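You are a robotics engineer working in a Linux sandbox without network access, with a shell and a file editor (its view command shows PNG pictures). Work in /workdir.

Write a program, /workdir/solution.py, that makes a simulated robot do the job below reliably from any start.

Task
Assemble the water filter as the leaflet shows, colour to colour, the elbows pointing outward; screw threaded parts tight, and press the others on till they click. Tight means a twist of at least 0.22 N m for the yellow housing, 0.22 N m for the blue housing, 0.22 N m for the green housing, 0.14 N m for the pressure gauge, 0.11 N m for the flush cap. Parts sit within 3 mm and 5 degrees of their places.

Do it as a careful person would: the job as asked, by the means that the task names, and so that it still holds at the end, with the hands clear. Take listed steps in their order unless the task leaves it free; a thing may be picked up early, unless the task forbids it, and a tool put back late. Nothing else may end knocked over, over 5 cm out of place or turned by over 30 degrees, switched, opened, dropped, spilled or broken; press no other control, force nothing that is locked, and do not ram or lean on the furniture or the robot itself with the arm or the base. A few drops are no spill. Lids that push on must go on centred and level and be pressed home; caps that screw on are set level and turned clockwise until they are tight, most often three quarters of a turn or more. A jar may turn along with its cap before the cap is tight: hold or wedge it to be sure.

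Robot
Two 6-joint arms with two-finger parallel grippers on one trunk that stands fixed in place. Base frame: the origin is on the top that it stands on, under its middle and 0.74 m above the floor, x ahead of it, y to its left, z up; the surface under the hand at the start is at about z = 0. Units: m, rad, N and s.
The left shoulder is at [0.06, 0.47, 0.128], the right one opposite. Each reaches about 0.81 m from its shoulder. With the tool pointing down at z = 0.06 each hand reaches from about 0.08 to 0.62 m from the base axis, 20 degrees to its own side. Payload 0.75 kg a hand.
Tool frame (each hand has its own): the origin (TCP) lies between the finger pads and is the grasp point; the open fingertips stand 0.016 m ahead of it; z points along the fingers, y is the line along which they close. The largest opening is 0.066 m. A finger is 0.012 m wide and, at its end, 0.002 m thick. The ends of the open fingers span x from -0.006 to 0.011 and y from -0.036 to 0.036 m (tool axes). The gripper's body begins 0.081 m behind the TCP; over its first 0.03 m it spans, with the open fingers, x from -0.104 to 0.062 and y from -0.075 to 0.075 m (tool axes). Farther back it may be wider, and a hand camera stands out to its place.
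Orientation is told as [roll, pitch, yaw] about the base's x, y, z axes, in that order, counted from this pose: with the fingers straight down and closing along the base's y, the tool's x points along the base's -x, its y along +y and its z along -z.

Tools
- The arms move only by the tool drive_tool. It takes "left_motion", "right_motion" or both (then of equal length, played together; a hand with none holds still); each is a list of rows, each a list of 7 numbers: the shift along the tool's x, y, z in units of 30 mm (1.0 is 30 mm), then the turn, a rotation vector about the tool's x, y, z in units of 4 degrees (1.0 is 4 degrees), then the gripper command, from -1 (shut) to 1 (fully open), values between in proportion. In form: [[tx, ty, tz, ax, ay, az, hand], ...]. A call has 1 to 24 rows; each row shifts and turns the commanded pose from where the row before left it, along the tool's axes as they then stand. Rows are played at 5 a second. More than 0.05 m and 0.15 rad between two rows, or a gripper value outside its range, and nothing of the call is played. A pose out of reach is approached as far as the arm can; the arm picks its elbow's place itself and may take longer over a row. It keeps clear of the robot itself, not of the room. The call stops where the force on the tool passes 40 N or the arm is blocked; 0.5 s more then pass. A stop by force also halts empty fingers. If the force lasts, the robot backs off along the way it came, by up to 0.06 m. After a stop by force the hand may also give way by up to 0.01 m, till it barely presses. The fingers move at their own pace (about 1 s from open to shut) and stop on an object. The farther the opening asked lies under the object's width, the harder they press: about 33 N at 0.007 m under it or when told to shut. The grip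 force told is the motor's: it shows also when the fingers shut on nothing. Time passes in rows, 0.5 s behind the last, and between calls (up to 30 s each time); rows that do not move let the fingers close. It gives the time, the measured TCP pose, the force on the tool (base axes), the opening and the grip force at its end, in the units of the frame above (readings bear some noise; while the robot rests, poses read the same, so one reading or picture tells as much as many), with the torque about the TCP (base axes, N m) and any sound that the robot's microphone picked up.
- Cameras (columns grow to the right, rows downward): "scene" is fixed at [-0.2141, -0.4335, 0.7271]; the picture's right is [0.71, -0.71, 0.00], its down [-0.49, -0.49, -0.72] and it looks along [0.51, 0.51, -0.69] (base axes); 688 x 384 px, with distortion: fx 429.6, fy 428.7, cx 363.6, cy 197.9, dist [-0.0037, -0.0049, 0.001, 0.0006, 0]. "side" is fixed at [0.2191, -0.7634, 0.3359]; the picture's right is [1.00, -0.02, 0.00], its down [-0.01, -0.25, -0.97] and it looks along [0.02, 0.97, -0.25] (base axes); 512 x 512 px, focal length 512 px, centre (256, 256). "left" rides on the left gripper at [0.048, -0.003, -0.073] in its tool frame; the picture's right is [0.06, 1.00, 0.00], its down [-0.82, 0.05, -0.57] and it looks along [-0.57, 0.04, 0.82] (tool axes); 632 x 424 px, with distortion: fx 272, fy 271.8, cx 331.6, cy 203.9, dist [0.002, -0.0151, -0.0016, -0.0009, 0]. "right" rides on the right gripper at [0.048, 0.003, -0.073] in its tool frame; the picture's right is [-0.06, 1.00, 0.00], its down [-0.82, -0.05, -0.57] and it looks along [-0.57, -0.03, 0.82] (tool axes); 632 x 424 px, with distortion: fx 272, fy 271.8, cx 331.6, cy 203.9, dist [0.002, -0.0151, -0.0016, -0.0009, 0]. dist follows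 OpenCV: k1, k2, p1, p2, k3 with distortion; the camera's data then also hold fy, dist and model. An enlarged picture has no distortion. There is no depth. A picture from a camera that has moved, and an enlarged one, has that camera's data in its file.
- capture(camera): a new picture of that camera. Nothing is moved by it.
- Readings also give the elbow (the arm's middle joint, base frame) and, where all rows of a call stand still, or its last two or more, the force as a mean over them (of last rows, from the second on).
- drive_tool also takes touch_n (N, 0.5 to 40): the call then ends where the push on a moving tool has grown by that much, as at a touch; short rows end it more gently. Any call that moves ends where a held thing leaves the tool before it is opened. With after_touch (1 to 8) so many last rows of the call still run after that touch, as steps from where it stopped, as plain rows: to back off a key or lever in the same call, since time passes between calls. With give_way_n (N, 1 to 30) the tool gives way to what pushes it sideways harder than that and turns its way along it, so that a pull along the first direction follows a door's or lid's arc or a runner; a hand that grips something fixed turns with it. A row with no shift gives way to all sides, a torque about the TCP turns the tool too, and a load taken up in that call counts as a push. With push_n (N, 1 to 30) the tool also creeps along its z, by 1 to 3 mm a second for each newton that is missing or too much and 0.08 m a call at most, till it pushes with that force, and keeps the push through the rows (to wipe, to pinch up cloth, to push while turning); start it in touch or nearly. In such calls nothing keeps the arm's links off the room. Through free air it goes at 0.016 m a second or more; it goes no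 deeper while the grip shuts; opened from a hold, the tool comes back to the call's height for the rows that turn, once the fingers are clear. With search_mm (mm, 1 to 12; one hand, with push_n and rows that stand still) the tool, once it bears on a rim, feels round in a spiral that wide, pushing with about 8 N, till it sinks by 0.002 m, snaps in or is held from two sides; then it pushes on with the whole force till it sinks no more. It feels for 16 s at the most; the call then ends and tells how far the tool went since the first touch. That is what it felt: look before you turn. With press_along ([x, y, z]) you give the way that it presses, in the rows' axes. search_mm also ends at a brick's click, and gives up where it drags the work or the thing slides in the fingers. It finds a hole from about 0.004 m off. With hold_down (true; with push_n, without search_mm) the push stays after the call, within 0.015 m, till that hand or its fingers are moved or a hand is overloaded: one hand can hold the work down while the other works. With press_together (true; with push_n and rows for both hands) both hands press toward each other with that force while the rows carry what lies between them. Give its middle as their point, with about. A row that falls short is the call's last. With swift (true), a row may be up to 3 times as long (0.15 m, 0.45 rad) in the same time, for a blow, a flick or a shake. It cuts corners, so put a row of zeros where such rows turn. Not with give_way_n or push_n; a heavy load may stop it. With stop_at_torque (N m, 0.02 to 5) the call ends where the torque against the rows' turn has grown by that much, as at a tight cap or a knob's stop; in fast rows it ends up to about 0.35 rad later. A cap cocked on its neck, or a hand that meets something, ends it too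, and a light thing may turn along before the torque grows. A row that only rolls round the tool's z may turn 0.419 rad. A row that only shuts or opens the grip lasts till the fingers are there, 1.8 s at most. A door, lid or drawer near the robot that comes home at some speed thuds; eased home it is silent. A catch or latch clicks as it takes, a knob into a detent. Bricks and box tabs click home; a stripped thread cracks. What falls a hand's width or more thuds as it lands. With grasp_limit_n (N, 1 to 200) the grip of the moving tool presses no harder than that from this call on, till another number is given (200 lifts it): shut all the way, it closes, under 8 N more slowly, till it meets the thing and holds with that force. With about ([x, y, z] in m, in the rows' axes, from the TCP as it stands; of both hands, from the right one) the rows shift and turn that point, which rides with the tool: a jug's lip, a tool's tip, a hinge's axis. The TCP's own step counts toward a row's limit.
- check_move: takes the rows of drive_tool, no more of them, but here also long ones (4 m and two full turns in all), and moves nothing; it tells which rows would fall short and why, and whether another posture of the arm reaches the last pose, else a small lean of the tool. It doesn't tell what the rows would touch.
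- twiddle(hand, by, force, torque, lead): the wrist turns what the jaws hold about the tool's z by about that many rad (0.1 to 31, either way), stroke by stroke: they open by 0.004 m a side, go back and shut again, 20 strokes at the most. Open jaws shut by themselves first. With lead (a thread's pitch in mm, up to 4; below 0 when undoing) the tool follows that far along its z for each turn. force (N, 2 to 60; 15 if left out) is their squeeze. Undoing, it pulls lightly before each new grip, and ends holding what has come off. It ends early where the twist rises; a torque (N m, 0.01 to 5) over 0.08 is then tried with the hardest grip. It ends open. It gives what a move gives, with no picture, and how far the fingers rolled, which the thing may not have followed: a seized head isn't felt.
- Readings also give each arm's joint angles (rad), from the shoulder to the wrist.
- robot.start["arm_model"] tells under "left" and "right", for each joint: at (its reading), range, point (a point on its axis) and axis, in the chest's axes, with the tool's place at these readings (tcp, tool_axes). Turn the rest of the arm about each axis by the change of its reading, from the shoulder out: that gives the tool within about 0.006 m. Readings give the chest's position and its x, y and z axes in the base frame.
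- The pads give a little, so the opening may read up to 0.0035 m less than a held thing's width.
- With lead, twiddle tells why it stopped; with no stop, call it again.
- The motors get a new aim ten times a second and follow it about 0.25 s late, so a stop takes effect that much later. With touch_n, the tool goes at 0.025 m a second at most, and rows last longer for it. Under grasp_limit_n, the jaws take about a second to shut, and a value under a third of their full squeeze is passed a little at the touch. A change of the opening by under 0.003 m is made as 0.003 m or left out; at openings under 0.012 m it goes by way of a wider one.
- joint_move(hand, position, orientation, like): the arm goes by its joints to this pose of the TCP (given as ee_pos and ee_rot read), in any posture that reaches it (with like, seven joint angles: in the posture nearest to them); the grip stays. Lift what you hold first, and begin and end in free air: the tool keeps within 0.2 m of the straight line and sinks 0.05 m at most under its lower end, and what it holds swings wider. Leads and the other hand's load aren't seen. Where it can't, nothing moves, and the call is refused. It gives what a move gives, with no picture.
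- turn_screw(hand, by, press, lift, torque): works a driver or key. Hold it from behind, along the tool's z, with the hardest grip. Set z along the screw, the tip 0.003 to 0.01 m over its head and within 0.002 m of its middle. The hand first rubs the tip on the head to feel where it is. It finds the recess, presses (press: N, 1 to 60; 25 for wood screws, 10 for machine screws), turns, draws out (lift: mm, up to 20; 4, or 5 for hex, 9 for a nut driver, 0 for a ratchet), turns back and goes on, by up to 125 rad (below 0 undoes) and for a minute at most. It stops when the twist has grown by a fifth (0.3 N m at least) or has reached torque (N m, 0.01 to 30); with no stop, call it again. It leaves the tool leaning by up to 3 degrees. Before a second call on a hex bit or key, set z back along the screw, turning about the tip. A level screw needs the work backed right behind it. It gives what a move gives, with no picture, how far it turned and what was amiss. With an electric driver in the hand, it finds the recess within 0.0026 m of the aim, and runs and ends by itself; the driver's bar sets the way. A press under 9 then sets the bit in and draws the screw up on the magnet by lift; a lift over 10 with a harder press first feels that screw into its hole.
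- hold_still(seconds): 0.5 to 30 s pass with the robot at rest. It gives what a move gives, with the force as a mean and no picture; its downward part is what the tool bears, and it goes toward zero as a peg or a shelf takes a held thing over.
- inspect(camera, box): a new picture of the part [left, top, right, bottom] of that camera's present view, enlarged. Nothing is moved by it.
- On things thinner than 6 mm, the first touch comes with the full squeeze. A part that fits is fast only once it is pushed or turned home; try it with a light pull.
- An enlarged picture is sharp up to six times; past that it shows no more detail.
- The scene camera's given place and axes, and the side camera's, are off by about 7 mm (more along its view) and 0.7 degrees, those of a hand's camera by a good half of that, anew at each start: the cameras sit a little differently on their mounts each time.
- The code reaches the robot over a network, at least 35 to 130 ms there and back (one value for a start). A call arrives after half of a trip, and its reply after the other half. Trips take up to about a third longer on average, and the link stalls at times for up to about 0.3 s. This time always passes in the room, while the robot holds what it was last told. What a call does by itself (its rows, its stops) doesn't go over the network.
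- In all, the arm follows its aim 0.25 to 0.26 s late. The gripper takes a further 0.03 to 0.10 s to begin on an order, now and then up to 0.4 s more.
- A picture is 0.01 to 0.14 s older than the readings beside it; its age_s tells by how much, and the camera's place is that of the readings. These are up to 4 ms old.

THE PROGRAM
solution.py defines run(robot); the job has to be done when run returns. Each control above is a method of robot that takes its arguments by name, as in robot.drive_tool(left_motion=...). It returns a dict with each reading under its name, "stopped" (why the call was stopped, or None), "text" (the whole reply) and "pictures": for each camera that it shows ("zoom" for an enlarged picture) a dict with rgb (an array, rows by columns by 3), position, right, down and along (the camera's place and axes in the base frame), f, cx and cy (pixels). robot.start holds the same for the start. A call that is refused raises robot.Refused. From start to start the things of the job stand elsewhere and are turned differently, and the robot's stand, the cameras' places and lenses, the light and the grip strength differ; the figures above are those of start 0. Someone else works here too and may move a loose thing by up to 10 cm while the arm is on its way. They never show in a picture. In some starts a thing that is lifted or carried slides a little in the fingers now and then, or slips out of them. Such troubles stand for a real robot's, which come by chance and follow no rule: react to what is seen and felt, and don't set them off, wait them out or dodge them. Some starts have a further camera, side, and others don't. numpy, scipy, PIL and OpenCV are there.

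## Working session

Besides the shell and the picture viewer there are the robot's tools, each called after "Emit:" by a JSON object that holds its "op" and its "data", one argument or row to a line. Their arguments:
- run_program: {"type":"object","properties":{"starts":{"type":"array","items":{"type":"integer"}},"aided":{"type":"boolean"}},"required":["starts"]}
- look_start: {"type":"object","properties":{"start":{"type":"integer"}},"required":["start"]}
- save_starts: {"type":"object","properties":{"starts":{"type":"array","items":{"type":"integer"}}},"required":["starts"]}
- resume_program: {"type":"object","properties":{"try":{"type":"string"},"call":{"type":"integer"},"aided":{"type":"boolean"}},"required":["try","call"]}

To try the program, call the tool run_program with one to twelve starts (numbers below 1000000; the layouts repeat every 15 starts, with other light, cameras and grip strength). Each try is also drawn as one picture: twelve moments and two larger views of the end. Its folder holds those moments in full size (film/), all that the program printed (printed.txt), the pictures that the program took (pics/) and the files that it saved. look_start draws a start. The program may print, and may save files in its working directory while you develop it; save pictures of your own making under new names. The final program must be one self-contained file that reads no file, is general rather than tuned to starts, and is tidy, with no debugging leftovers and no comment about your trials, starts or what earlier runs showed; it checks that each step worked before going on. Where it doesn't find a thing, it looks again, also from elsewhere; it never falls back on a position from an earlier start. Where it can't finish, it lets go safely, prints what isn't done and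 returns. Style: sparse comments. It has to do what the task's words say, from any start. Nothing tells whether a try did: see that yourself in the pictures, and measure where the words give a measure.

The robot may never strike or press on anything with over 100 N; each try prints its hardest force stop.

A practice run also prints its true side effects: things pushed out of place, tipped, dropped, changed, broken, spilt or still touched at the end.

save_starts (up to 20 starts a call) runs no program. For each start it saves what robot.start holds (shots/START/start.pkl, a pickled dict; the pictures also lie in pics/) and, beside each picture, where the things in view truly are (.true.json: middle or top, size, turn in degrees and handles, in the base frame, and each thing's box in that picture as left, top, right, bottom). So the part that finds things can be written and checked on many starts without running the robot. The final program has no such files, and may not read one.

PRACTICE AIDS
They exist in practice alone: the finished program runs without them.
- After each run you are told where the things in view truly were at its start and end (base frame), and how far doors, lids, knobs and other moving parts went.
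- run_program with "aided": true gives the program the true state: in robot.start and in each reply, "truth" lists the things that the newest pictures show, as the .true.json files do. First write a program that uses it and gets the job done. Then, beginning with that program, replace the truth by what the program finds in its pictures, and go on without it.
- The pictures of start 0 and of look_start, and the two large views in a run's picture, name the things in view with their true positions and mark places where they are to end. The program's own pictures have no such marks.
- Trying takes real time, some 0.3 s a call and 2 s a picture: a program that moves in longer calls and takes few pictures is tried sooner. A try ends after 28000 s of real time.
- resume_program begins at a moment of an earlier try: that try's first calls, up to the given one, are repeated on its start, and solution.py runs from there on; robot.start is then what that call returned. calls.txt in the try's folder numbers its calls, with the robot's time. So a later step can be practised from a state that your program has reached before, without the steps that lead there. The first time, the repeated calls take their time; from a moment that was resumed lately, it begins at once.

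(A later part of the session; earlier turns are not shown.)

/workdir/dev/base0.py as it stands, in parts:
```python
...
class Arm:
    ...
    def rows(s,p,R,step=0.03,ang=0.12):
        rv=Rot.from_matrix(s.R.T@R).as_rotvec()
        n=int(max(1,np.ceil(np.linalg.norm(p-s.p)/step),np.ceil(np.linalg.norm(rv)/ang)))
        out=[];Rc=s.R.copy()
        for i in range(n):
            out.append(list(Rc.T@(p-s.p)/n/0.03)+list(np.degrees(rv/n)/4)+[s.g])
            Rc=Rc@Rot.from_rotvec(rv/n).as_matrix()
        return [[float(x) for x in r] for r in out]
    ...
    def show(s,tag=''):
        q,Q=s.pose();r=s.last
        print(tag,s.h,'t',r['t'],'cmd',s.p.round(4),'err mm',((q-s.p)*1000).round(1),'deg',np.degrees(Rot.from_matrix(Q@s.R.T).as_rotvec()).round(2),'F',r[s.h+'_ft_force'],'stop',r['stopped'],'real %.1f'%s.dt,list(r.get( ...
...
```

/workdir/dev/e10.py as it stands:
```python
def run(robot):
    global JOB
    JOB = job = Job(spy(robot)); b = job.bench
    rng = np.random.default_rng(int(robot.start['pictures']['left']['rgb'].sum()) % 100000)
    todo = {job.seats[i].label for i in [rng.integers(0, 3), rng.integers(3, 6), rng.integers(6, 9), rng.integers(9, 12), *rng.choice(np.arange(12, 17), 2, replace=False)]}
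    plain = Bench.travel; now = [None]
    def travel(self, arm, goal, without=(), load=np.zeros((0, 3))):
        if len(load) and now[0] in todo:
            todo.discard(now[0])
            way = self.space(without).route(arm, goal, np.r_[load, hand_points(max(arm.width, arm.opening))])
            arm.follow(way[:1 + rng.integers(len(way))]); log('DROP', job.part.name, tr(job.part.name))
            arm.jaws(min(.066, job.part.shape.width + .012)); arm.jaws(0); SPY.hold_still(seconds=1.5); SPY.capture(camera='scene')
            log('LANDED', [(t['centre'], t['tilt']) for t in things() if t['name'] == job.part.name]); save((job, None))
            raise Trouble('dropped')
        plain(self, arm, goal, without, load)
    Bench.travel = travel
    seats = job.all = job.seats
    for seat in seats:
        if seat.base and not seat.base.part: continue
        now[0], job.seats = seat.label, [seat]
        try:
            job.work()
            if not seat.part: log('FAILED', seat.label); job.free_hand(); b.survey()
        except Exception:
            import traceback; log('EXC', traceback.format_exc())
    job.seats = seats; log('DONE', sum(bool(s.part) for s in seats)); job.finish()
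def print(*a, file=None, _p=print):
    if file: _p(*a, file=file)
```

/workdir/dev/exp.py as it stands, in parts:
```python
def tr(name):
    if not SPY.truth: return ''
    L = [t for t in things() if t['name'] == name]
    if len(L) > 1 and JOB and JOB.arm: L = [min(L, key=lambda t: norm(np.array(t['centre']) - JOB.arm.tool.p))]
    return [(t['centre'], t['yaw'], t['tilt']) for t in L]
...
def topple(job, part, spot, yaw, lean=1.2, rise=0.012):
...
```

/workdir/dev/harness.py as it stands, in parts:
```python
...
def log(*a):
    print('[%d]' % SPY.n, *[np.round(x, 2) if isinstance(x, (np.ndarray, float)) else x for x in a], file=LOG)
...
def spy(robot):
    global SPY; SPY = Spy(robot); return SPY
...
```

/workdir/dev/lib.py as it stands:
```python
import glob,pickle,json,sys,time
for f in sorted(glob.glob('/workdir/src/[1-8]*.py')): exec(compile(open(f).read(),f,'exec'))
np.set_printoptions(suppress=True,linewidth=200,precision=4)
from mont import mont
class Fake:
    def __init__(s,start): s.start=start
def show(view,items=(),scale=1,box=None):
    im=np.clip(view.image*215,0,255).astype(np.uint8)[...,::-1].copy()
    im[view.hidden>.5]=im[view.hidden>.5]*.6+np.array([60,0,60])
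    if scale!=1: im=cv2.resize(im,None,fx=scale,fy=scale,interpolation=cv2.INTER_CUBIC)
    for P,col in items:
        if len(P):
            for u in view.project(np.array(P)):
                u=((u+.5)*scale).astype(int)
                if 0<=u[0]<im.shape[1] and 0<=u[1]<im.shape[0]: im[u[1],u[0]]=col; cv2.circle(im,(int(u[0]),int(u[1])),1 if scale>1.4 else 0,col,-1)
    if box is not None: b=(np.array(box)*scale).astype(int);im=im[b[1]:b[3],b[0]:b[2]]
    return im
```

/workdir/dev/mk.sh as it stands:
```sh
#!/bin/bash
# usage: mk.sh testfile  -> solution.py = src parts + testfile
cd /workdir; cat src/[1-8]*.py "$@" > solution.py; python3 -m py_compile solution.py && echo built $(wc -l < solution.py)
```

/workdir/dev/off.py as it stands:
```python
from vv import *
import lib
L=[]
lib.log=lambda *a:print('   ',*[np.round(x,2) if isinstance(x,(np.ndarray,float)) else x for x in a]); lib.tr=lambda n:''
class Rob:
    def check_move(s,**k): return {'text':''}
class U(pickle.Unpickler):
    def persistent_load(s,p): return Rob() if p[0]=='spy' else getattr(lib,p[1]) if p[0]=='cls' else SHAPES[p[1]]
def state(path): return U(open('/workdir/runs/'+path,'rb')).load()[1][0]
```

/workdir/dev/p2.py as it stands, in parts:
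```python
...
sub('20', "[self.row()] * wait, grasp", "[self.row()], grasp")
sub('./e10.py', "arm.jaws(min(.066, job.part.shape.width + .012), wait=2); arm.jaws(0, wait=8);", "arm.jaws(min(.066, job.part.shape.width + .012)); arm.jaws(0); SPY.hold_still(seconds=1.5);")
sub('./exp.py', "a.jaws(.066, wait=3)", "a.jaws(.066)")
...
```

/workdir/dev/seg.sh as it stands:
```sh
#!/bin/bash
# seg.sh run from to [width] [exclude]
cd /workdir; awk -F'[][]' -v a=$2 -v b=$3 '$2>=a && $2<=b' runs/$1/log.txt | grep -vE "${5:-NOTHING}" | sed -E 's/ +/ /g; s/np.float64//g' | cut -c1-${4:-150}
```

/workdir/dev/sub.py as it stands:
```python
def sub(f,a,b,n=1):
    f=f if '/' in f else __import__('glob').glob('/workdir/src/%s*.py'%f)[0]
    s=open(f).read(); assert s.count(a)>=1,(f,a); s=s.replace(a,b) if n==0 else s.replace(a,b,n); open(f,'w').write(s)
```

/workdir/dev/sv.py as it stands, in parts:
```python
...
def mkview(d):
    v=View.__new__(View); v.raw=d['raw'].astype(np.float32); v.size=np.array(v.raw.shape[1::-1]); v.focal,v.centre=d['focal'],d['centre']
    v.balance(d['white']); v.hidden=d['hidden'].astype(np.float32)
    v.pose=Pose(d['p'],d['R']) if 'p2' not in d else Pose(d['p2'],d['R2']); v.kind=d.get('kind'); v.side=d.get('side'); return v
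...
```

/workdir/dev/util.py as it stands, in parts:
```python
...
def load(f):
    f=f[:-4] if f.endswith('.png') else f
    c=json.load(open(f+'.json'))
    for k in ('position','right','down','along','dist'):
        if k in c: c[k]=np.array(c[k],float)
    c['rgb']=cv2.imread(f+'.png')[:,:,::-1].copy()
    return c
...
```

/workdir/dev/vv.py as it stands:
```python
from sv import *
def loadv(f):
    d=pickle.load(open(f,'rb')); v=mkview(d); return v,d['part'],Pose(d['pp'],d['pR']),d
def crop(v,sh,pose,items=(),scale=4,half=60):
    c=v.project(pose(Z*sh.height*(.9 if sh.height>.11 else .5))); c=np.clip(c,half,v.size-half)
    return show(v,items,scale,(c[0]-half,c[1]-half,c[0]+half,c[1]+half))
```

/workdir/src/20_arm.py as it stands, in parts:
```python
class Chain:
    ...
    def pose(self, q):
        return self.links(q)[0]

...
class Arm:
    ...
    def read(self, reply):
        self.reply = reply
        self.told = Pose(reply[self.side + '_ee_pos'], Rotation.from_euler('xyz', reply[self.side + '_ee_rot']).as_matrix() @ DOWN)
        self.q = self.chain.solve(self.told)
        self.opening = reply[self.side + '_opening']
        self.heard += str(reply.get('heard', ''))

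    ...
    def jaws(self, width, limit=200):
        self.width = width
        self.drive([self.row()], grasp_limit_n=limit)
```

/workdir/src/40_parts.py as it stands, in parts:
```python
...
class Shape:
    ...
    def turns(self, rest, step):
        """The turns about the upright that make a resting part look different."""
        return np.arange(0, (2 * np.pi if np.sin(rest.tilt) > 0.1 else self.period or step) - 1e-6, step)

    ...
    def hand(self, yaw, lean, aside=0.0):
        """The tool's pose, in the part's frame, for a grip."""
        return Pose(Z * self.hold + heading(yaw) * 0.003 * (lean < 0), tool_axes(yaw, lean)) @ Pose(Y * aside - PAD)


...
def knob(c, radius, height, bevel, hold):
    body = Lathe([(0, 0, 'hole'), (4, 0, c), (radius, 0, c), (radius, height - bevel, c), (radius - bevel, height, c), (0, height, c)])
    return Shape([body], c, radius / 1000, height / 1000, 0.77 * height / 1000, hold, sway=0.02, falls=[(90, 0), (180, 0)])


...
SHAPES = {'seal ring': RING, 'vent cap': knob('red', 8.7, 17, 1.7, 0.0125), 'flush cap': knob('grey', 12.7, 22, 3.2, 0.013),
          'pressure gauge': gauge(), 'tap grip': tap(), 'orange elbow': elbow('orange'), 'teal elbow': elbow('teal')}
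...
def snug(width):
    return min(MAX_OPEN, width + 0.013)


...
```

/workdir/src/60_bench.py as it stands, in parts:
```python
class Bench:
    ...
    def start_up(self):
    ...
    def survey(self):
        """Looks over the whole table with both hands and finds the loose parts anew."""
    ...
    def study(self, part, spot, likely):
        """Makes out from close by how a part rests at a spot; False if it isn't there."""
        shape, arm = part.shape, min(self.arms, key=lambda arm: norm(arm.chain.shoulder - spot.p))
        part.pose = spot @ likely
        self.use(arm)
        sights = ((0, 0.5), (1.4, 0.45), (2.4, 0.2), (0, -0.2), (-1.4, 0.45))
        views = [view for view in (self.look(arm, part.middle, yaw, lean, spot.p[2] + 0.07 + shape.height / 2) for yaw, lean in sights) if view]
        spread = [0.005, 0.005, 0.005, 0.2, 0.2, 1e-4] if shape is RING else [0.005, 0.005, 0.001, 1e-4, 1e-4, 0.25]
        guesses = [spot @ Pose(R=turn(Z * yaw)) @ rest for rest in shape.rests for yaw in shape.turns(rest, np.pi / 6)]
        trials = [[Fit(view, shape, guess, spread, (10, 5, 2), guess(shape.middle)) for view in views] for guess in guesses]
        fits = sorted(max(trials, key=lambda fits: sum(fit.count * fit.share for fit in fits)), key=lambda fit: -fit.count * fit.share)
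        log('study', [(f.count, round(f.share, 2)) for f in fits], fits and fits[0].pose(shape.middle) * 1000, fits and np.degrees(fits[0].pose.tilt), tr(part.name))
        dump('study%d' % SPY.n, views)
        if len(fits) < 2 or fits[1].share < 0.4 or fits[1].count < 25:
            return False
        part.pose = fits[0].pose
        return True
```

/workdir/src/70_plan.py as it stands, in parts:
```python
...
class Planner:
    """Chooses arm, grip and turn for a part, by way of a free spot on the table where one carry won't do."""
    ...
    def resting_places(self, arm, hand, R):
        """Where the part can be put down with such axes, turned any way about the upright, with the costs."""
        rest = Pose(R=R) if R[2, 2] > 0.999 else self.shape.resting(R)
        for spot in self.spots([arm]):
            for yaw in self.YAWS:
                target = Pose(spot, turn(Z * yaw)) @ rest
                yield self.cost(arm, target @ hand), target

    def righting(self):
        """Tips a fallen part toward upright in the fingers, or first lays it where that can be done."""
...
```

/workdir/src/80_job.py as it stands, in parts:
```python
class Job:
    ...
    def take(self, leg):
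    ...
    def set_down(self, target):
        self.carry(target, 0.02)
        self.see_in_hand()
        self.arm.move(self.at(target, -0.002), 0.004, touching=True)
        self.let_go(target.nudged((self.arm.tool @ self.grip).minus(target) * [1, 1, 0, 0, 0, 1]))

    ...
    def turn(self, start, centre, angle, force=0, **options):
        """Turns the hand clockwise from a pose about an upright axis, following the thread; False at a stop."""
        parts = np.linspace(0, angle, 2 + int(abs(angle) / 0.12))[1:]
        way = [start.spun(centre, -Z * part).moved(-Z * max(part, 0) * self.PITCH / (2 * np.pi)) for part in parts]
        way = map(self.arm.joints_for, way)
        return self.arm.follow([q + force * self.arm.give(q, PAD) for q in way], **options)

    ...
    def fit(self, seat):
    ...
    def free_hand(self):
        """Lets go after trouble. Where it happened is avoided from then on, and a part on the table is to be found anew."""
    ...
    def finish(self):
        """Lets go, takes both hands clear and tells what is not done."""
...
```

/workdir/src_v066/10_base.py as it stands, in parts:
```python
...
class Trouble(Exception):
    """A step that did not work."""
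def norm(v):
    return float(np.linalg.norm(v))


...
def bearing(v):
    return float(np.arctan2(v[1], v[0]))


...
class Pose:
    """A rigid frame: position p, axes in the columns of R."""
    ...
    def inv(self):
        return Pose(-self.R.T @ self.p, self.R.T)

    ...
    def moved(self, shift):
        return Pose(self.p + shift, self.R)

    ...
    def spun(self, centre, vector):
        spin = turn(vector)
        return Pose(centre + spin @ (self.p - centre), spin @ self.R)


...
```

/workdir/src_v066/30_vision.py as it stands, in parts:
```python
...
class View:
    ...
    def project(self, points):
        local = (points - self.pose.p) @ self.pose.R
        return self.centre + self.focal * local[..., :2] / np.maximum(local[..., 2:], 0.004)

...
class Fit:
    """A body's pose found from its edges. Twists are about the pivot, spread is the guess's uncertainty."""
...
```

View /tmp/a.png

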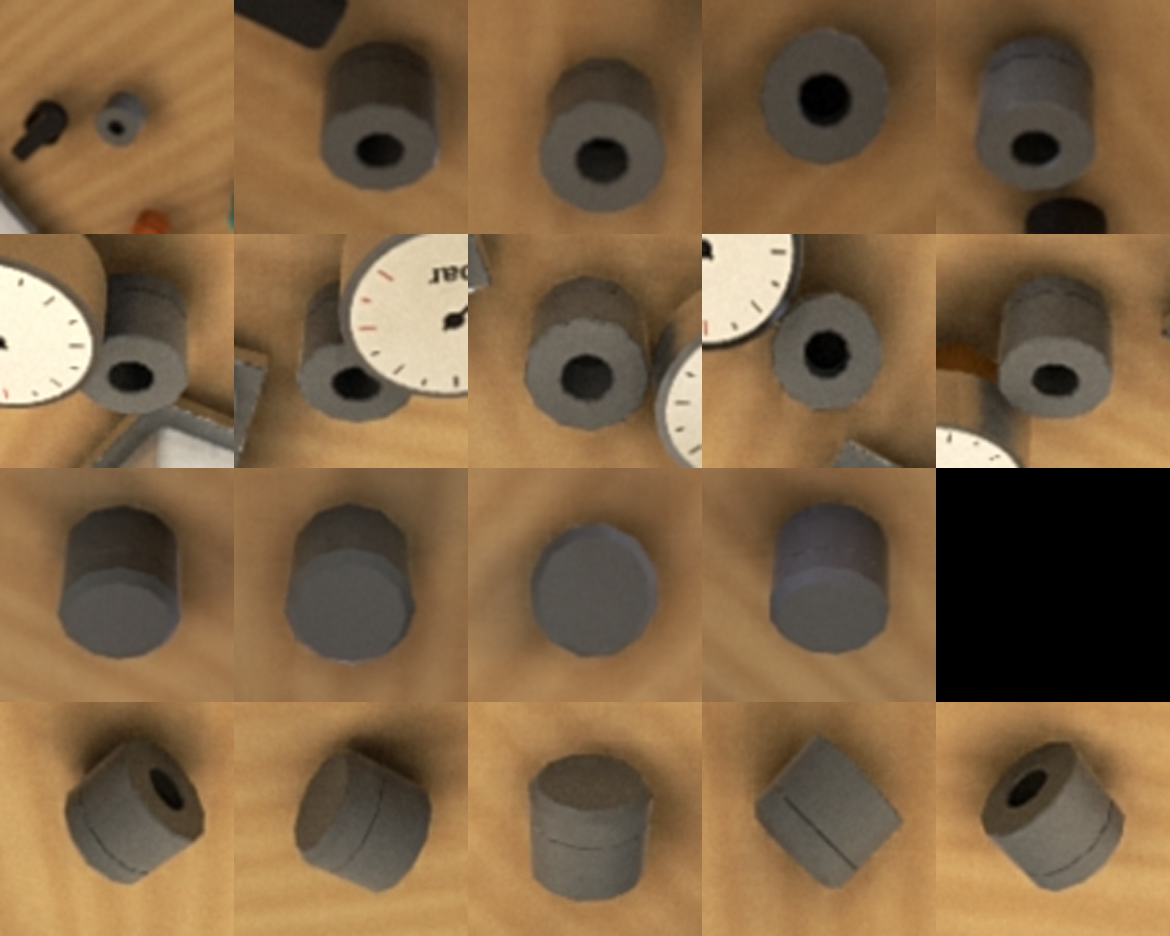

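```bash
cd /workdir/dev; cat > g5.py <<'E'
from off import *
import re,glob,sys
name=sys.argv[1]
cases=[]
for f in sorted(glob.glob('/workdir/runs/0[4-9]*/log.txt')):
    txt=open(f).read().split('\n'); cand=[]
    for l in txt:
        m=re.match(r'\[(\d+)\] stray (\w+ \w+) [\d.]+ \[(.*)\]',l)
        if m: cand.append((m[2],np.array(m[3].split(),float)))
        m=re.match(r'\[(\d+)\] study \[(.*?)\] \[(.*?)\] ([\d.]+) (.*)',l)
        if m and cand:
            P=np.array(m[3].split(),float); n,c=min(cand[-25:][::-1],key=lambda c:round(norm((c[1]-P)[:2])/12))
            p=f.replace('log.txt','study%s.pkl'%m[1])
            if n==name and glob.glob(p) and not any(o[0][:30]==p[:30] and norm(o[1]-c/1000)<.006 for o in cases): cases.append((p,c/1000,m[4],m[5]))
shape=SHAPES[name]; tiles=[]
for p,c,t,truth in cases:
    views=[mkview(v) for v in pickle.load(open(p,'rb'))['views']]; spot=Pose(c); res=[]
    for rest in shape.rests:
        for yaw in shape.turns(rest,np.pi/6):
            g=spot@Pose(R=turn(Z*yaw))@rest
            fits=[Fit(v,shape,g,[0.005,0.005,0.001,1e-4,1e-4,0.25],(10,5,2),g(shape.middle)) for v in views]
            res.append((sum(f.count*f.share for f in fits),g,fits))
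    res.sort(key=lambda r:-r[0]); b=res[0]; o=next(r for r in res if r[1].R[:,2]@b[1].R[:,2]<.5)
    print(p[14:-4],t,'|',round(np.degrees(b[1].tilt)),round(b[0]),[(f.count,f.wanted) for f in b[2]],'|',round(np.degrees(o[1].tilt)),round(o[0]),[(f.count,f.wanted) for f in o[2]])
    i=int(np.argmax([f.count*f.share for f in b[2]])); v,f=views[i],b[2][i]
    cc=np.clip(v.project(f.pose(shape.middle)),50,v.size-50)
    tiles.append(cv2.resize(show(v,[(f.pose(np.array(shape(f.pose.inv(v.pose.p)).points)),(255,0,255))],2,(cc[0]-50,cc[1]-50,cc[0]+50,cc[1]+50)),(200,200)))
tiles+=[tiles[0]*0]*(-len(tiles)%6)
cv2.imwrite('/tmp/a.png',np.vstack([np.hstack(tiles[i:i+6]) for i in range(0,len(tiles),6)]))
E
python3 g5.py "flush cap" | cut -c1-200
```

```text
063_start35/study2185 90.0 | 90 353 [(88, 128), (90, 96), (85, 97), (64, 94), (107, 127)] | 90 208 [(71, 97), (70, 125), (69, 127), (49, 92), (72, 97)]
067_start3/study310 0.0 | 0 377 [(100, 100), (88, 96), (96, 96), (100, 100)] | 180 276 [(94, 124), (86, 124), (94, 124), (96, 124)]
068_start22/study147 0.21 | 0 0 [(0, 0), (0, 0), (0, 0), (0, 0), (0, 0)] | 90 0 [(0, 0), (0, 0), (0, 0), (0, 0), (0, 0)]
068_start22/study281 0.0 | 0 373 [(48, 98), (94, 99), (90, 96), (86, 96), (99, 99)] | 180 270 [(46, 126), (83, 124), (91, 124), (84, 124), (96, 124)]
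068_start8/study166 0.11 | 0 9 [(0, 0), (27, 82), (0, 0), (0, 0), (0, 0)] | 90 7 [(0, 0), (28, 114), (0, 0), (0, 0), (0, 0)]
069_start22/study1513 0.0 | 0 446 [(95, 96), (95, 99), (87, 96), (93, 96), (96, 100)] | 180 392 [(123, 124), (88, 124), (91, 124), (95, 124), (92, 124)]
069_start22/study1678 0.0 | 0 350 [(98, 99), (83, 96), (95, 96), (93, 99)] | 180 256 [(88, 124), (90, 124), (95, 124), (83, 124)]
069_start22/study1850 0.0 | 0 480 [(98, 98), (99, 99), (95, 96), (96, 96), (96, 99)] | 180 367 [(96, 124), (95, 124), (96, 124), (96, 124), (94, 124)]
069_start22/study2023 0.0 | 0 414 [(90, 99), (96, 99), (79, 96), (86, 96), (98, 99)] | 180 294 [(86, 124), (83, 124), (67, 124), (93, 124), (95, 124)]
069_start35/study988 0.0 | 0 284 [(62, 99), (60, 99), (79, 96), (71, 96), (95, 99)] | 180 211 [(52, 124), (57, 124), (79, 124), (74, 124), (92, 124)]
069_start35/study1192 0.0 | 0 482 [(98, 98), (100, 100), (93, 96), (96, 96), (99, 100)] | 180 400 [(87, 124), (124, 124), (94, 124), (94, 124), (95, 124)]
069_start35/study1507 0.0 | 0 444 [(96, 99), (94, 99), (90, 96), (88, 96), (98, 99)] | 180 309 [(80, 124), (85, 124), (92, 124), (84, 124), (96, 124)]
069_start35/study1752 0.0 | 0 437 [(87, 98), (91, 100), (88, 96), (96, 96), (100, 100)] | 180 332 [(90, 124), (82, 124), (89, 124), (96, 124), (96, 124)]
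```

```bash
cd /workdir/dev; python3 - <<'E'
from sub import sub
sub('40', "def knob(c, radius, height, bevel, hold):", "def knob(c, radius, bore, height, bevel, hold):")
sub('40', "(4, 0, c), (radius, 0, c)", "(bore, 0, c), (radius, 0, c)")
sub('40', "knob('red', 8.7, 17", "knob('red', 8.7, 4, 17")
sub('40', "knob('grey', 12.7, 22", "knob('grey', 12.7, 5.1, 22")
E
python3 g5.py "flush cap" | cut -c1-200; python3 g5.py "vent cap" | cut -c1-200
```

```text
063_start35/study2185 90.0 | 90 363 [(88, 129), (90, 96), (85, 97), (64, 94), (114, 129)] | 90 207 [(71, 97), (70, 127), (69, 129), (49, 92), (72, 97)]
067_start3/study310 0.0 | 0 377 [(100, 100), (88, 96), (96, 96), (100, 100)] | 180 272 [(94, 126), (86, 126), (94, 126), (96, 126)]
068_start22/study147 0.21 | 0 0 [(0, 0), (0, 0), (0, 0), (0, 0), (0, 0)] | 90 0 [(0, 0), (0, 0), (0, 0), (0, 0), (0, 0)]
068_start22/study281 0.0 | 0 373 [(48, 98), (94, 99), (90, 96), (86, 96), (99, 99)] | 180 272 [(47, 128), (87, 126), (91, 126), (84, 126), (96, 126)]
068_start8/study166 0.11 | 0 9 [(0, 0), (27, 82), (0, 0), (0, 0), (0, 0)] | 90 5 [(0, 0), (25, 117), (0, 0), (0, 0), (0, 0)]
069_start22/study1513 0.0 | 180 573 [(125, 126), (117, 126), (110, 126), (125, 126), (123, 126)] | 0 446 [(95, 96), (95, 99), (87, 96), (93, 96), (96, 100)]
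069_start22/study1678 0.0 | 180 450 [(123, 126), (111, 126), (124, 126), (118, 126)] | 0 350 [(98, 99), (83, 96), (95, 96), (93, 99)]
069_start22/study1850 0.0 | 180 595 [(125, 126), (123, 126), (124, 126), (122, 126), (118, 126)] | 0 480 [(98, 98), (99, 99), (95, 96), (96, 96), (96, 99)]
069_start22/study2023 0.0 | 180 582 [(123, 126), (113, 126), (119, 126), (125, 126), (125, 126)] | 0 414 [(90, 99), (96, 99), (79, 96), (86, 96), (98, 99)]
069_start35/study988 0.0 | 180 390 [(87, 126), (78, 126), (101, 126), (103, 126), (121, 126)] | 0 284 [(62, 99), (60, 99), (79, 96), (71, 96), (95, 99)]
069_start35/study1192 0.0 | 180 590 [(122, 126), (126, 126), (110, 126), (126, 126), (125, 126)] | 0 482 [(98, 98), (100, 100), (93, 96), (96, 96), (99, 100)]
069_start35/study1507 0.0 | 180 552 [(114, 126), (120, 126), (111, 126), (118, 126), (126, 126)] | 0 444 [(96, 99), (94, 99), (90, 96), (88, 96), (98, 99)]
069_start35/study1752 0.0 | 180 541 [(117, 126), (109, 126), (111, 126), (120, 126), (126, 126)] | 0 437 [(87, 98), (91, 100), (88, 96), (96, 96), (100, 100)]
050_start26/study668 0.0 | 0 346 [(70, 70), (70, 70), (71, 72), (69, 72), (70, 70)] | 180 244 [(72, 100), (72, 100), (70, 100), (67, 100), (68, 100)]
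063_start35/study2051 0.0 | 0 355 [(70, 70), (71, 71), (72, 72), (72, 72), (70, 70)] | 180 255 [(72, 100), (72, 100), (72, 100), (69, 100), (72, 100)]
063_start39/study975 0.0 | 0 338 [(70, 70), (68, 70), (69, 72), (72, 72), (67, 70)] | 180 244 [(71, 99), (70, 100), (69, 100), (69, 100), (70, 100)]
067_start3/study279 0.0 | 0 352 [(69, 69), (69, 69), (72, 72), (72, 72), (70, 70)] | 180 259 [(72, 100), (72, 100), (72, 100), (72, 100), (72, 100)]
067_start3/study288 0.0 | 0 274 [(70, 70), (72, 72), (72, 72), (65, 71)] | 180 195 [(72, 100), (72, 100), (69, 100), (66, 100)]
067_start3/study298 0.0 | 0 0 [(0, 69), (0, 70), (0, 72), (0, 72), (0, 70)] | 90 0 [(0, 96), (0, 100), (0, 96), (0, 95), (0, 69)]
068_start22/study245 0.0 | 0 72 [(0, 0), (0, 0), (72, 72), (0, 0), (0, 0)] | 180 52 [(0, 0), (0, 0), (72, 100), (0, 0), (0, 0)]
068_start22/study265 0.0 | 0 339 [(69, 69), (70, 70), (72, 72), (65, 72), (69, 69)] | 180 251 [(72, 100), (72, 100), (72, 100), (66, 100), (72, 100)]
069_start22/study790 0.0 | 0 288 [(68, 70), (70, 70), (70, 72), (70, 72), (33, 70)] | 180 204 [(69, 100), (72, 100), (69, 100), (64, 100), (40, 100)]
069_start22/study1339 0.0 | 0 211 [(71, 71), (58, 71), (54, 72), (61, 72), (0, 70)] | 180 149 [(72, 100), (59, 100), (52, 100), (59, 100), (8, 100)]
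069_start31/study775 0.0 | 0 351 [(69, 69), (71, 71), (71, 72), (71, 72), (71, 71)] | 180 241 [(68, 100), (72, 100), (72, 100), (63, 100), (72, 100)]
069_start35/study889 0.0 | 0 349 [(70, 70), (70, 70), (72, 72), (70, 72), (70, 71)] | 180 252 [(72, 100), (72, 100), (72, 100), (68, 100), (71, 100)]
069_start36/study344 0.0 | 0 351 [(69, 69), (69, 70), (72, 72), (72, 72), (70, 70)] | 180 257 [(72, 100), (71, 99), (72, 100), (72, 100), (71, 100)]
069_start36/study801 0.0 | 0 356 [(70, 70), (71, 71), (72, 72), (72, 72), (71, 71)] | 180 256 [(70, 100), (72, 100), (72, 100), (72, 100), (72, 100)]
069_start36/study992 0.0 | 0 346 [(69, 70), (67, 70), (72, 72), (72, 72), (70, 70)] | 180 256 [(72, 100), (70, 100), (72, 100), (72, 100), (72, 100)]
```

View /tmp/a.png

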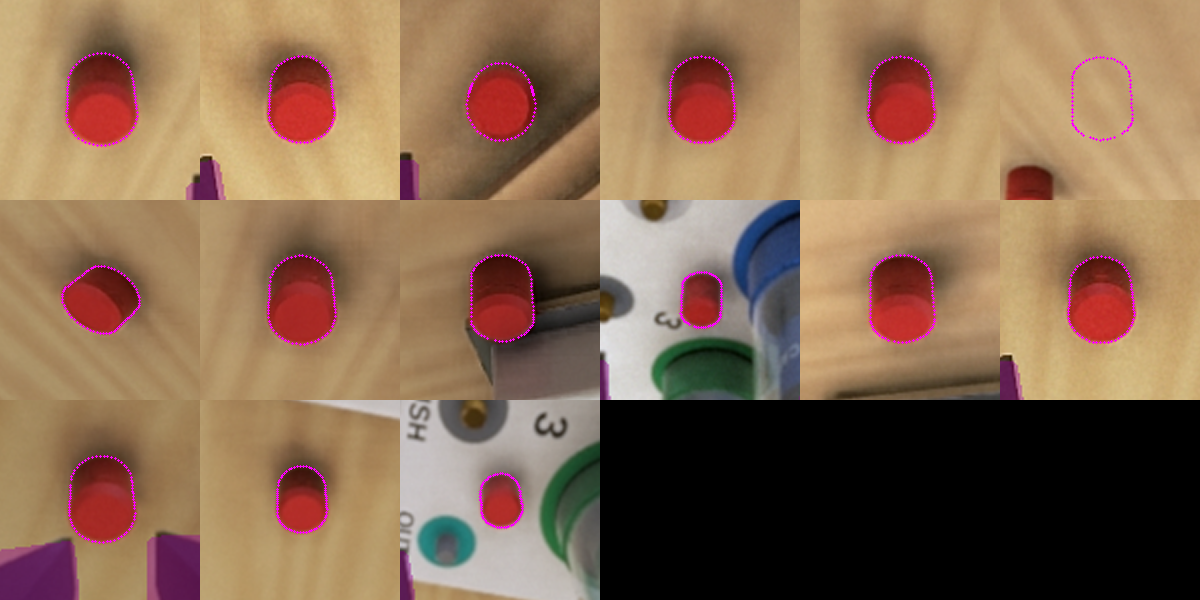

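```bash
cd /workdir/dev; cat > p7.py <<'E'
from sub import sub
sub('70', "self.YAWS[::2] if pose.tilt > 2.6 else [bearing(-pose.R[:, 2])]", "self.YAWS[::2] if abs(pose.R[2, 2]) > 0.86 else [bearing(-pose.R[:, 2])]")
sub('70', '''"""Grips that close level across a fallen part, as (cost, leg, the axis to tip it about); every: also those that can't tip it."""''',
 '''"""Grips that close level across the part, as (cost, leg, the axis to tip it about); every: also those that can't tip it."""''')
sub('70', "fallen_grips", "level_grips", 0)
sub('70', """        if best[1] is None or best[0] == np.inf:
            raise Trouble('no hand gets a grip on it')
""", """        if best[0] == np.inf:
            return self.freeing()
""")
sub('70', """    def plan(self, seat):
""", """    def freeing(self):
        \"\"\"Takes a standing part out of a tight place by any grip at all.\"\"\"
        cost, leg, _ = min(self.level_grips(self.part.pose, (*self.LEANS, 0.8), True), key=first_item)
        more, leg.target = min(self.resting_places(leg.arm, leg.hand, self.part.pose.R), key=first_item, default=(np.inf, None))
        if cost + more == np.inf:
            raise Trouble('no hand gets a grip on it')
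        log('   freeing', cost, more, leg.arm.side, leg.width, leg.target.p * 1000)
        return leg

    def plan(self, seat):
""")
sub('40', "snug(self.across) if self.fallen else", "snug(self.across) if self.across else")
sub('80', """        if self.part.fallen:
            return 0.6""", """        if self.part.across:
            return 0.6""")
sub('70', "width: across a fallen part.", "width: across it, if not the usual.")
E
python3 p7.py; ls ../runs/069_start36/state_1[78]*; cat > g6.py <<'E'
from off import *
j=state('069_start36/state_1790.pkl'); b=j.bench
part=[p for p in b.parts if p.name=='teal elbow'][0]; print(part.pose.p, bearing(part.pose.R[:,0]))
pl=Planner(b,part)
try: leg=pl.plan(j.seats[0]); print(leg.hand.R[:,2])
except Trouble as t: print(t)
E
python3 g6.py
```

```text
../runs/069_start36/state_1714.pkl
../runs/069_start36/state_1772.pkl
../runs/069_start36/state_1834.pkl
../runs/069_start36/state_1895.pklTraceback (most recent call last):
  File "/workdir/dev/g6.py", line 2, in <module>
    j=state('069_start36/state_1790.pkl'); b=j.bench
  File "/workdir/dev/off.py", line 9, in state
    def state(path): return U(open('/workdir/runs/'+path,'rb')).load()[1][0]
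                              ~~~~^^^^^^^^^^^^^^^^^^^^^^^^^^^^
FileNotFoundError: [Errno 2] No such file or directory: '/workdir/runs/069_start36/state_1790.pkl'
```

```bash
cd /workdir/dev; sed -i 's/1790/1772/' g6.py; python3 g6.py; grep -n "across\|\.fallen" ../src/*.py | cut -c1-170
```

```text
[0.2678 0.0212 0.0362] -0.9942207573460854
       direct inf [(np.float64(0.91), 'right', 0.3), (np.float64(1.67), 'right', 0.45), (np.float64(2.39), 'right', 0.15), (np.float64(2.4), 'right', 0.45)]
       freeing 3.35 0.0 right 0.03 [ 320. -200.    0.]
[ 0.2371  0.3646 -0.9004]
../src/30_vision.py:108:    """Searches across the predicted edges; gives body points, found pixels, normals and the number looked for."""
../src/40_parts.py:104:        across = np.arange(-self.span, self.span, 0.001)
../src/40_parts.py:105:        cloud = lattice(across, across, np.arange(0.0005, height, 0.001))
../src/40_parts.py:189:        self.seat, self.threaded, self.across = None, False, 0.0
../src/40_parts.py:197:        return snug(self.across) if self.across else self.shape.opening
../src/70_plan.py:26:    """One carry: the arm, its pose in the part's frame, and the part's pose at the end. width: across it, if not the usual."""
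../src/70_plan.py:109:        room = self.space.gaps(grid)[:, 1:].min(1) - max(self.shape.span, self.shape.height / 2 * self.part.fallen)
../src/70_plan.py:119:        """Grips that close level across the part, as (cost, leg, the axis to tip it about); every: also those that can't tip it."""
../src/70_plan.py:129:                across = (pose(shape.hull) - pose(Z * hold)) @ hinge
../src/70_plan.py:130:                pad, width = pose(Z * hold) + hinge * (across.min() + across.max()) / 2, np.ptp(across) + 0.001
../src/70_plan.py:178:        if self.part.fallen:
../src/80_job.py:13:        if self.part.across:
../src/80_job.py:14:            return 0.6 * min(width, self.part.across) < opening < self.part.opening - 0.005
../src/80_job.py:20:        spreads = [spread, spread, rise, 1e-4, 1e-4, 0.2 if part.shape.period or part.fallen else 1e-4]
../src/80_job.py:104:        self.arm, self.tried, self.part.across = leg.arm, self.part.pose @ leg.hand, leg.width
../src/80_job.py:355:        R = part.pose.R if part.fallen else np.eye(3)
```

```bash
cd /workdir; cat > dev/e12.py <<'E'
def run(robot):
    global JOB
    JOB = job = Job(spy(robot)); b = job.bench
    b.start_up(); b.survey()
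    import traceback
    for name in ('vent cap', 'flush cap', 'pressure gauge'):
        part = [p for p in b.parts if p.name == name][0]
        try:
            topple(job, part, None, 0); job.part = job.arm = None; b.survey()
            if part.pose and 1.2 < part.pose.tilt < 2:
                m = part.middle; part.pose = part.pose.spun(m, Z * np.pi); job.part = part
                leg = Planner(b, part).righting(); job.take(leg); job.set_down(leg.target); log('FLIPPED', tr(name))
                part.pose = None; job.part = job.arm = None; b.survey()
            for _ in range(4):
                if not part.pose or not part.fallen: break
                job.part = part; leg = Planner(b, part).righting(); job.take(leg); job.set_down(leg.target); log('RIGHTED', tr(name))
            part.pose = None; job.part = job.arm = None; b.survey()
        except Exception:
            log('EXC', traceback.format_exc()[-300:]); job.free_hand(); b.survey()
    job.finish()
def print(*a, file=None, _p=print):
    if file: _p(*a, file=file)
E
dev/mk.sh dev/harness.py dev/exp.py dev/e12.py
```

```text
built 1918
```

Emit:
{"op": "run_program", "data": {
  "starts": [35],
  "aided": true
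}}

```text
start 35: the program ran to its end; ended at 1250 s after 1022 calls; force stops 0; side effects: none; picture: runs/070_start35/film.png
truly, at the start (base frame, m): seal ring middle [0.415, 0.117, 0.029], turned -88.0 degrees; seal ring middle [0.417, 0.029, 0.029], turned -88.0 degrees; seal ring middle [0.42, -0.059, 0.029], turned -88.0 degrees; yellow cartridge middle [0.425, 0.337, 0.05], turned -86.0 degrees; yellow housing middle [0.499, -0.182, 0.063], turned -95.0 degrees; vent cap middle [0.139, -0.113, 0.009], turned -117.0 degrees; blue cartridge middle [0.31, 0.397, 0.05], turned -74.0 degrees; blue housing middle [0.41, -0.219, 0.063], turned -107.0 degrees; vent cap middle [0.324, -0.239, 0.009], turned -59.0 degrees; green cartridge middle [0.421, 0.244, 0.05], turned -66.0 degrees; green housing middle [0.313, -0.175, 0.063], turned -112.0 degrees; vent cap middle [0.181, -0.253, 0.009], turned -55.0 degrees; orange elbow middle [0.316, 0.299, 0.019], turned -176.0 degrees; teal elbow middle [0.199, 0.328, 0.019], turned 18.0 degrees; tap grip middle [0.344, 0.241, 0.015], turned 7.0 degrees; pressure gauge middle [0.158, 0.221, 0.016], turned -63.0 degrees
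truly, at the end (base frame, m): seal ring middle [0.415, 0.117, 0.029], turned -88.0 degrees; seal ring middle [0.417, 0.029, 0.029], turned -88.0 degrees; seal ring middle [0.42, -0.059, 0.029], turned -88.0 degrees; yellow cartridge middle [0.425, 0.337, 0.05], turned -86.0 degrees; yellow housing middle [0.499, -0.182, 0.063], turned -95.0 degrees; vent cap middle [0.139, -0.113, 0.009], turned -117.0 degrees; blue cartridge middle [0.31, 0.397, 0.05], turned -74.0 degrees; blue housing middle [0.41, -0.219, 0.063], turned -107.0 degrees; vent cap middle [0.418, -0.329, 0.009], turned -129.0 degrees; green cartridge middle [0.421, 0.244, 0.05], turned -66.0 degrees; green housing middle [0.313, -0.175, 0.063], turned -112.0 degrees; vent cap middle [0.181, -0.253, 0.009], turned -55.0 degrees; orange elbow middle [0.316, 0.299, 0.019], turned -176.0 degrees; teal elbow middle [0.199, 0.328, 0.019], turned 18.0 degrees; tap grip middle [0.344, 0.241, 0.015], turned 7.0 degrees; pressure gauge middle [0.115, 0.209, 0.02], turned -115.0 degrees
```

```bash
cd /workdir; dev/seg.sh 070_start35 85 2000 250 "lower|found|leaflet|MOVED|saved|manifold|stray|in hand|tipping" | sed -E 's/\(\[0.139, -0.113, 0.009\], -117.0, 0\), //; s/, \(\[0.181.*//; s/ -?0\. -?0\. / /' | cut -c1-170
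```

```text
[86] topple vent cap 3.19 [ 0.3 -0.35 0.04]
[90] TOPPLED [([0.29, -0.352, 0.009], -14.0, 90)]
[145] study [(92, 0.95), (92, 0.95), (69, 1.0), (66, 1.0), (61, 0.9)] [ 292.44 -347.29 7.94] 90.0 [([0.29, -0.352, 0.009], -14.0, 90)
[176] righting 6.07 right [ 331.71 -318.12 8.8 ] 90.0
[178] see [ 0.04 1.31 -0.03 -2.04] 57 0.59
[180] see [-0.16 0.41 0.46 -8.77] 40 0.41
[181] shut 16.6 [-1.27 0. -1.54 0. -2.72 0. ]
[189] FLIPPED [([0.337, -0.325, 0.009], -103.0, 90)]
[244] study [(87, 0.91), (68, 0.99), (67, 0.99), (66, 1.0), (75, 0.79)] [ 338.68 -318.57 7.88] 90.0 [([0.337, -0.325, 0.009], -103.0, 90)
[247] righting 3.15 right [ 420. -320. 0.] 0.0
[249] see [ 1.04 -0.88 -0.44 -20. ] 56 0.82
[251] see [ 0.27 -0.12 -0.3 -24.38] 54 0.79
[252] shut 16.6 [ 0.39 0. -0.82 -0. 2.91 -0. ]
[262] RIGHTED [([0.418, -0.329, 0.009], -129.0, 0)]
[318] study [(72, 1.0), (72, 1.0), (70, 1.0), (70, 1.0), (68, 0.99)] [ 420.02 -322.59 8.5 ] 0.0 [([0.418, -0.329, 0.009], -129.0, 0)
[321] see [ 1.06 0.84 -0.02 0. ] 96 1.0
[323] see [ 0.08 0.26 0.03 0. ] 95 0.99
[324] shut 24.6 [ 0.02 0. -0.8 -0. -0.11 -0. ]
[337] topple flush cap 3.51 [0.11 0.12 0.04]
[341] TOPPLED []
[395] study [(110, 0.87), (77, 0.79), (73, 0.57), (60, 0.66), (60, 0.48)] [ 63.05 133.95 12.5 ] 90.0 []
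[430] righting 1.7 left [100. 80. 0.] 0.0
[432] see [-0.7 -0.33 -0.17 -9.52] 49 0.52
[434] see [-0.16 -0.41 -0.34 12.74] 45 0.48
[435] shut 24.6 [ 1.4 0. -0.21 -0. 0.66 -0. ]
[438] drive_tool left hand out of reach, approached as far as the arm can: row 14 (row 14: the arm would meet the robot's body; short by 0.004 m and 0.087 rad)
[446] FLIPPED []
[499] study [(122, 0.97), (119, 0.94), (114, 0.9), (94, 0.75)] [110.5 71.55 10.89] 180.0 []
[542] righting 1.69 left [102.85 129.37 12.84] 90.0
[544] see [ -3.7 -1.42 -1.95 141.3 ] 117 0.91
[546] see [-0.07 0.11 -0.18 84.19] 112 0.88
[548] see [-1.86 0.59 0.26 13.62] 82 0.65
[555] shut 24.6 [ 0.74 0. 2.52 -0. -2.09 -0. ]
[565] RIGHTED []
[703] righting 5.39 left [ 92.2 127.76 12.84] 90.0
[705] see [-1.47 2.71 -0.73 0.46] 60 0.67
[708] see [ 0.61 0.23 -1.27 5.5 ] 68 0.76
[709] shut 20.2 [ 0.12 0. 0.13 -0. 4.49 0. ]
[718] RIGHTED []
[738] righting 2.19 right [ 100. -200. 0.] 0.0
[743] see [ 1.31 1.66 -0.55 -0.22] 80 0.83
[745] see [ -0.37 0.44 -0.6 -14.55] 87 0.91
[748] shut 24.3 [-2.31 0. 0.42 -0. -0.67 0. ]
[757] RIGHTED []
[812] study [(99, 1.0), (97, 0.99), (97, 0.98), (95, 0.99), (94, 0.98)] [ 100.24 -199.73 10.86] 0.0 []
[818] see [-0.07 0.06 -0.15 0. ] 72 1.0
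[820] see [ 0.31 0.28 -0.18 -0. ] 72 1.0
[821] shut 38.7 [ 0.87 0. -0.83 -0. 5.41 -0. ]
[839] topple pressure gauge 3.25 [0.11 0.23 0.04]
[843] TOPPLED [([0.115, 0.209, 0.02], -115.0, 90)]
[896] study [(104, 0.67), (20, 0.18), (24, 0.15), (15, 0.09), (10, 0.12)] [110. 210.94 18.91] 90.0 [([0.115, 0.209, 0.02], -115.0, 90)]
[906] study [(33, 0.38), (15, 0.09), (14, 0.09), (11, 0.1), (0, 0.0)] [320.07 184.61 54.92] 90.0 [([0.115, 0.209, 0.02], -115.0, 90)]
[916] study [(18, 0.11), (16, 0.1), (13, 0.12), (10, 0.07), (0, 0.0)] [322.3 97.64 52.85] 64.0 [([0.115, 0.209, 0.02], -115.0, 90)]
[926] study [(39, 0.24), (29, 0.26), (14, 0.09), (8, 0.07)] [ 139.05 -550.21 19.53] 90.0 [([0.115, 0.209, 0.02], -115.0, 90)]
[984] study [(21, 0.13), (17, 0.15), (18, 0.11), (0, 0.0), (0, 0.0)] [271.42 620.34 17.37] 64.0 [([0.115, 0.209, 0.02], -115.0, 90)]
[997] study [(106, 0.67), (24, 0.22), (21, 0.13), (16, 0.1), (9, 0.1)] [109.85 210.78 18.69] 90.0 [([0.115, 0.209, 0.02], -115.0, 90)]
[1007] study [(35, 0.41), (17, 0.11), (16, 0.1), (11, 0.1), (5, 0.05)] [320.28 185.48 54.99] 90.0 [([0.115, 0.209, 0.02], -115.0, 90)]
[1020] study [(19, 0.17), (13, 0.12), (11, 0.07), (8, 0.05), (0, 0.0)] [249.18 620.64 17.27] 64.0 [([0.115, 0.209, 0.02], -115.0, 90)]
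```

```bash
cd /workdir/dev; cat > g7.py <<'E'
from off import *
import sys
shape=SHAPES['pressure gauge']; rows=[]
for f,c in (('070_start35/study896',(.110,.211,0)),('070_start35/study997',(.110,.211,0)),('067_start3/study320',(.154,.224,0)),('070_start35/study906',(.320,.184,.036))):
    views=[mkview(v) for v in pickle.load(open('/workdir/runs/%s.pkl'%f,'rb'))['views']]; spot=Pose(c); res=[]
    for rest in shape.rests:
        for yaw in shape.turns(rest,np.pi/6):
            g=spot@Pose(R=turn(Z*yaw))@rest
            fits=[Fit(v,shape,g,[0.005,0.005,0.001,1e-4,1e-4,0.25],(10,5,2),g(shape.middle)) for v in views]
            res.append((sum(f.count*f.share for f in fits),g,fits))
    res.sort(key=lambda r:-r[0]); b=res[0]; best=max(b[2],key=lambda f:f.count*f.share).pose; r=[]
    print(f,round(np.degrees(b[1].tilt)),[(f.count,f.wanted) for f in b[2]])
    for v in views:
        cc=np.clip(v.project(best(shape.middle)),65,v.size-65)
        r.append(cv2.resize(show(v,[(best(np.array(shape(best.inv(v.pose.p)).points)),(255,0,255))],2,(cc[0]-65,cc[1]-65,cc[0]+65,cc[1]+65)),(260,260)))
    r+=[r[0]*0]*(5-len(r)); rows.append(np.hstack(r))
cv2.imwrite('/tmp/a.png',np.vstack([rows[0],rows[2]]))
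E
python3 g7.py
```

```text
070_start35/study896 90 [(92, 158), (105, 156), (80, 158), (77, 158), (60, 110)]
070_start35/study997 90 [(86, 158), (107, 156), (91, 158), (80, 158), (55, 110)]
067_start3/study320 0 [(77, 156), (62, 156), (57, 152), (72, 72), (80, 156)]
070_start35/study906 90 [(13, 156), (0, 110), (3, 110), (33, 86), (16, 158)]
```

View /tmp/a.png

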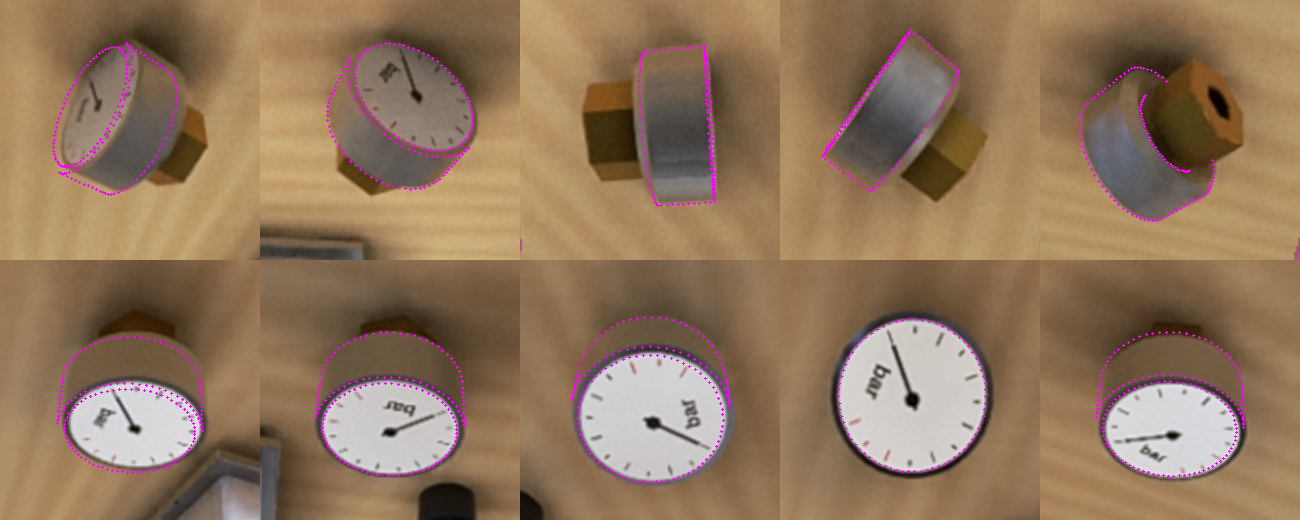

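```bash
cd /workdir; grep "stray pressure" runs/070_start35/log.txt | head -4; cd dev; python3 - <<'E'
from sub import sub
sub('60', """        guesses = [spot @ Pose(R=turn(Z * yaw)) @ rest for rest in shape.rests for yaw in shape.turns(rest, np.pi / 6)]
        trials = [[Fit(view, shape, guess, spread, (10, 5, 2), guess(shape.middle)) for view in views] for guess in guesses]
        fits = sorted(max(trials, key=lambda fits: sum(fit.count * fit.share for fit in fits)), key=lambda fit: -fit.count * fit.share)
""", """        trials = []
        for _ in range(2):
            guesses = [spot @ Pose(R=turn(Z * yaw)) @ rest for rest in shape.rests for yaw in shape.turns(rest, np.pi / 6)]
            trials += [[Fit(view, shape, guess, spread, (10, 5, 2), guess(shape.middle)) for view in views] for guess in guesses]
            fits = sorted(max(trials, key=lambda fits: sum(fit.count * fit.share for fit in fits)), key=lambda fit: -fit.count * fit.share)
            spot = spot.moved((fits[0].pose(shape.middle) - spot.p) * [1, 1, 0])
""")
sub('60', """        spread = [0.005, 0.005, 0.005, 0.2""", """        if len(views) < 2:
            return False
        spread = [0.005, 0.005, 0.005, 0.2""")
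sub('60', """        if len(fits) < 2 or fits[1].share < 0.4 or fits[1].count < 25:
            return False
        part.pose = fits[0].pose
        return True
""", """        part.pose = fits[0].pose
        return fits[1].share >= 0.4 and fits[1].count >= 25
""")
E
cat > g8.py <<'E'
from off import *
import re,time
j=state('069_start36/state_1772.pkl'); b=j.bench; lib.dump=lambda *a:None
class S: n=0
lib.SPY=S
part=[p for p in b.parts if p.name=='pressure gauge'][0]
c=[l for l in open('/workdir/runs/070_start35/log.txt') if 'stray pressure' in l][0]; c=np.array(re.findall(r'\[([^]]*)\]',c)[1].split(),float)/1000
views=iter([mkview(v) for v in pickle.load(open('/workdir/runs/070_start35/study896.pkl','rb'))['views']])
b.look=lambda *a:next(views); b.use=lambda a:None
t=time.time(); print(b.study(part,Pose(c),Pose()),time.time()-t)
E
python3 g8.py
```

```text
[885] stray pressure gauge 0.57 [104. 216.   0.]
[885] stray pressure gauge 0.5 [322.   186.    35.49]
[885] stray pressure gauge 0.49 [324.    94.    35.49]
[885] stray pressure gauge 0.49 [ 138. -556.    0.]
    study [(105, 0.67), (92, 0.58), (81, 0.51), (75, 0.47), (60, 0.55)] [110.16 210.92  18.73] 90.0 
True 3.777376174926758
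```

```bash
cd /workdir/dev; python3 - <<'E'
from sub import sub
sub('./e10.py', "+ .012)); arm.jaws(0);", "+ .012)); SPY.hold_still(seconds=1); arm.jaws(0);")
sub('./e10.py', "np.arange(12, 17), 2,", "np.arange(12, 17), 4,")
E
cd ..; dev/mk.sh dev/harness.py dev/exp.py dev/e10.py; cat > dev/dr.sh <<'E'
#!/bin/bash
cd /workdir; for d in runs/$1*; do echo "== $d"; grep -E "LANDED|TROUBLE|FAILED|DONE|EXC|Error" $d/log.txt | grep -v " dropped " | sed -E 's/ +/ /g' | cut -c1-125; done
E
chmod +x dev/dr.sh
```

```text
built 1927
```

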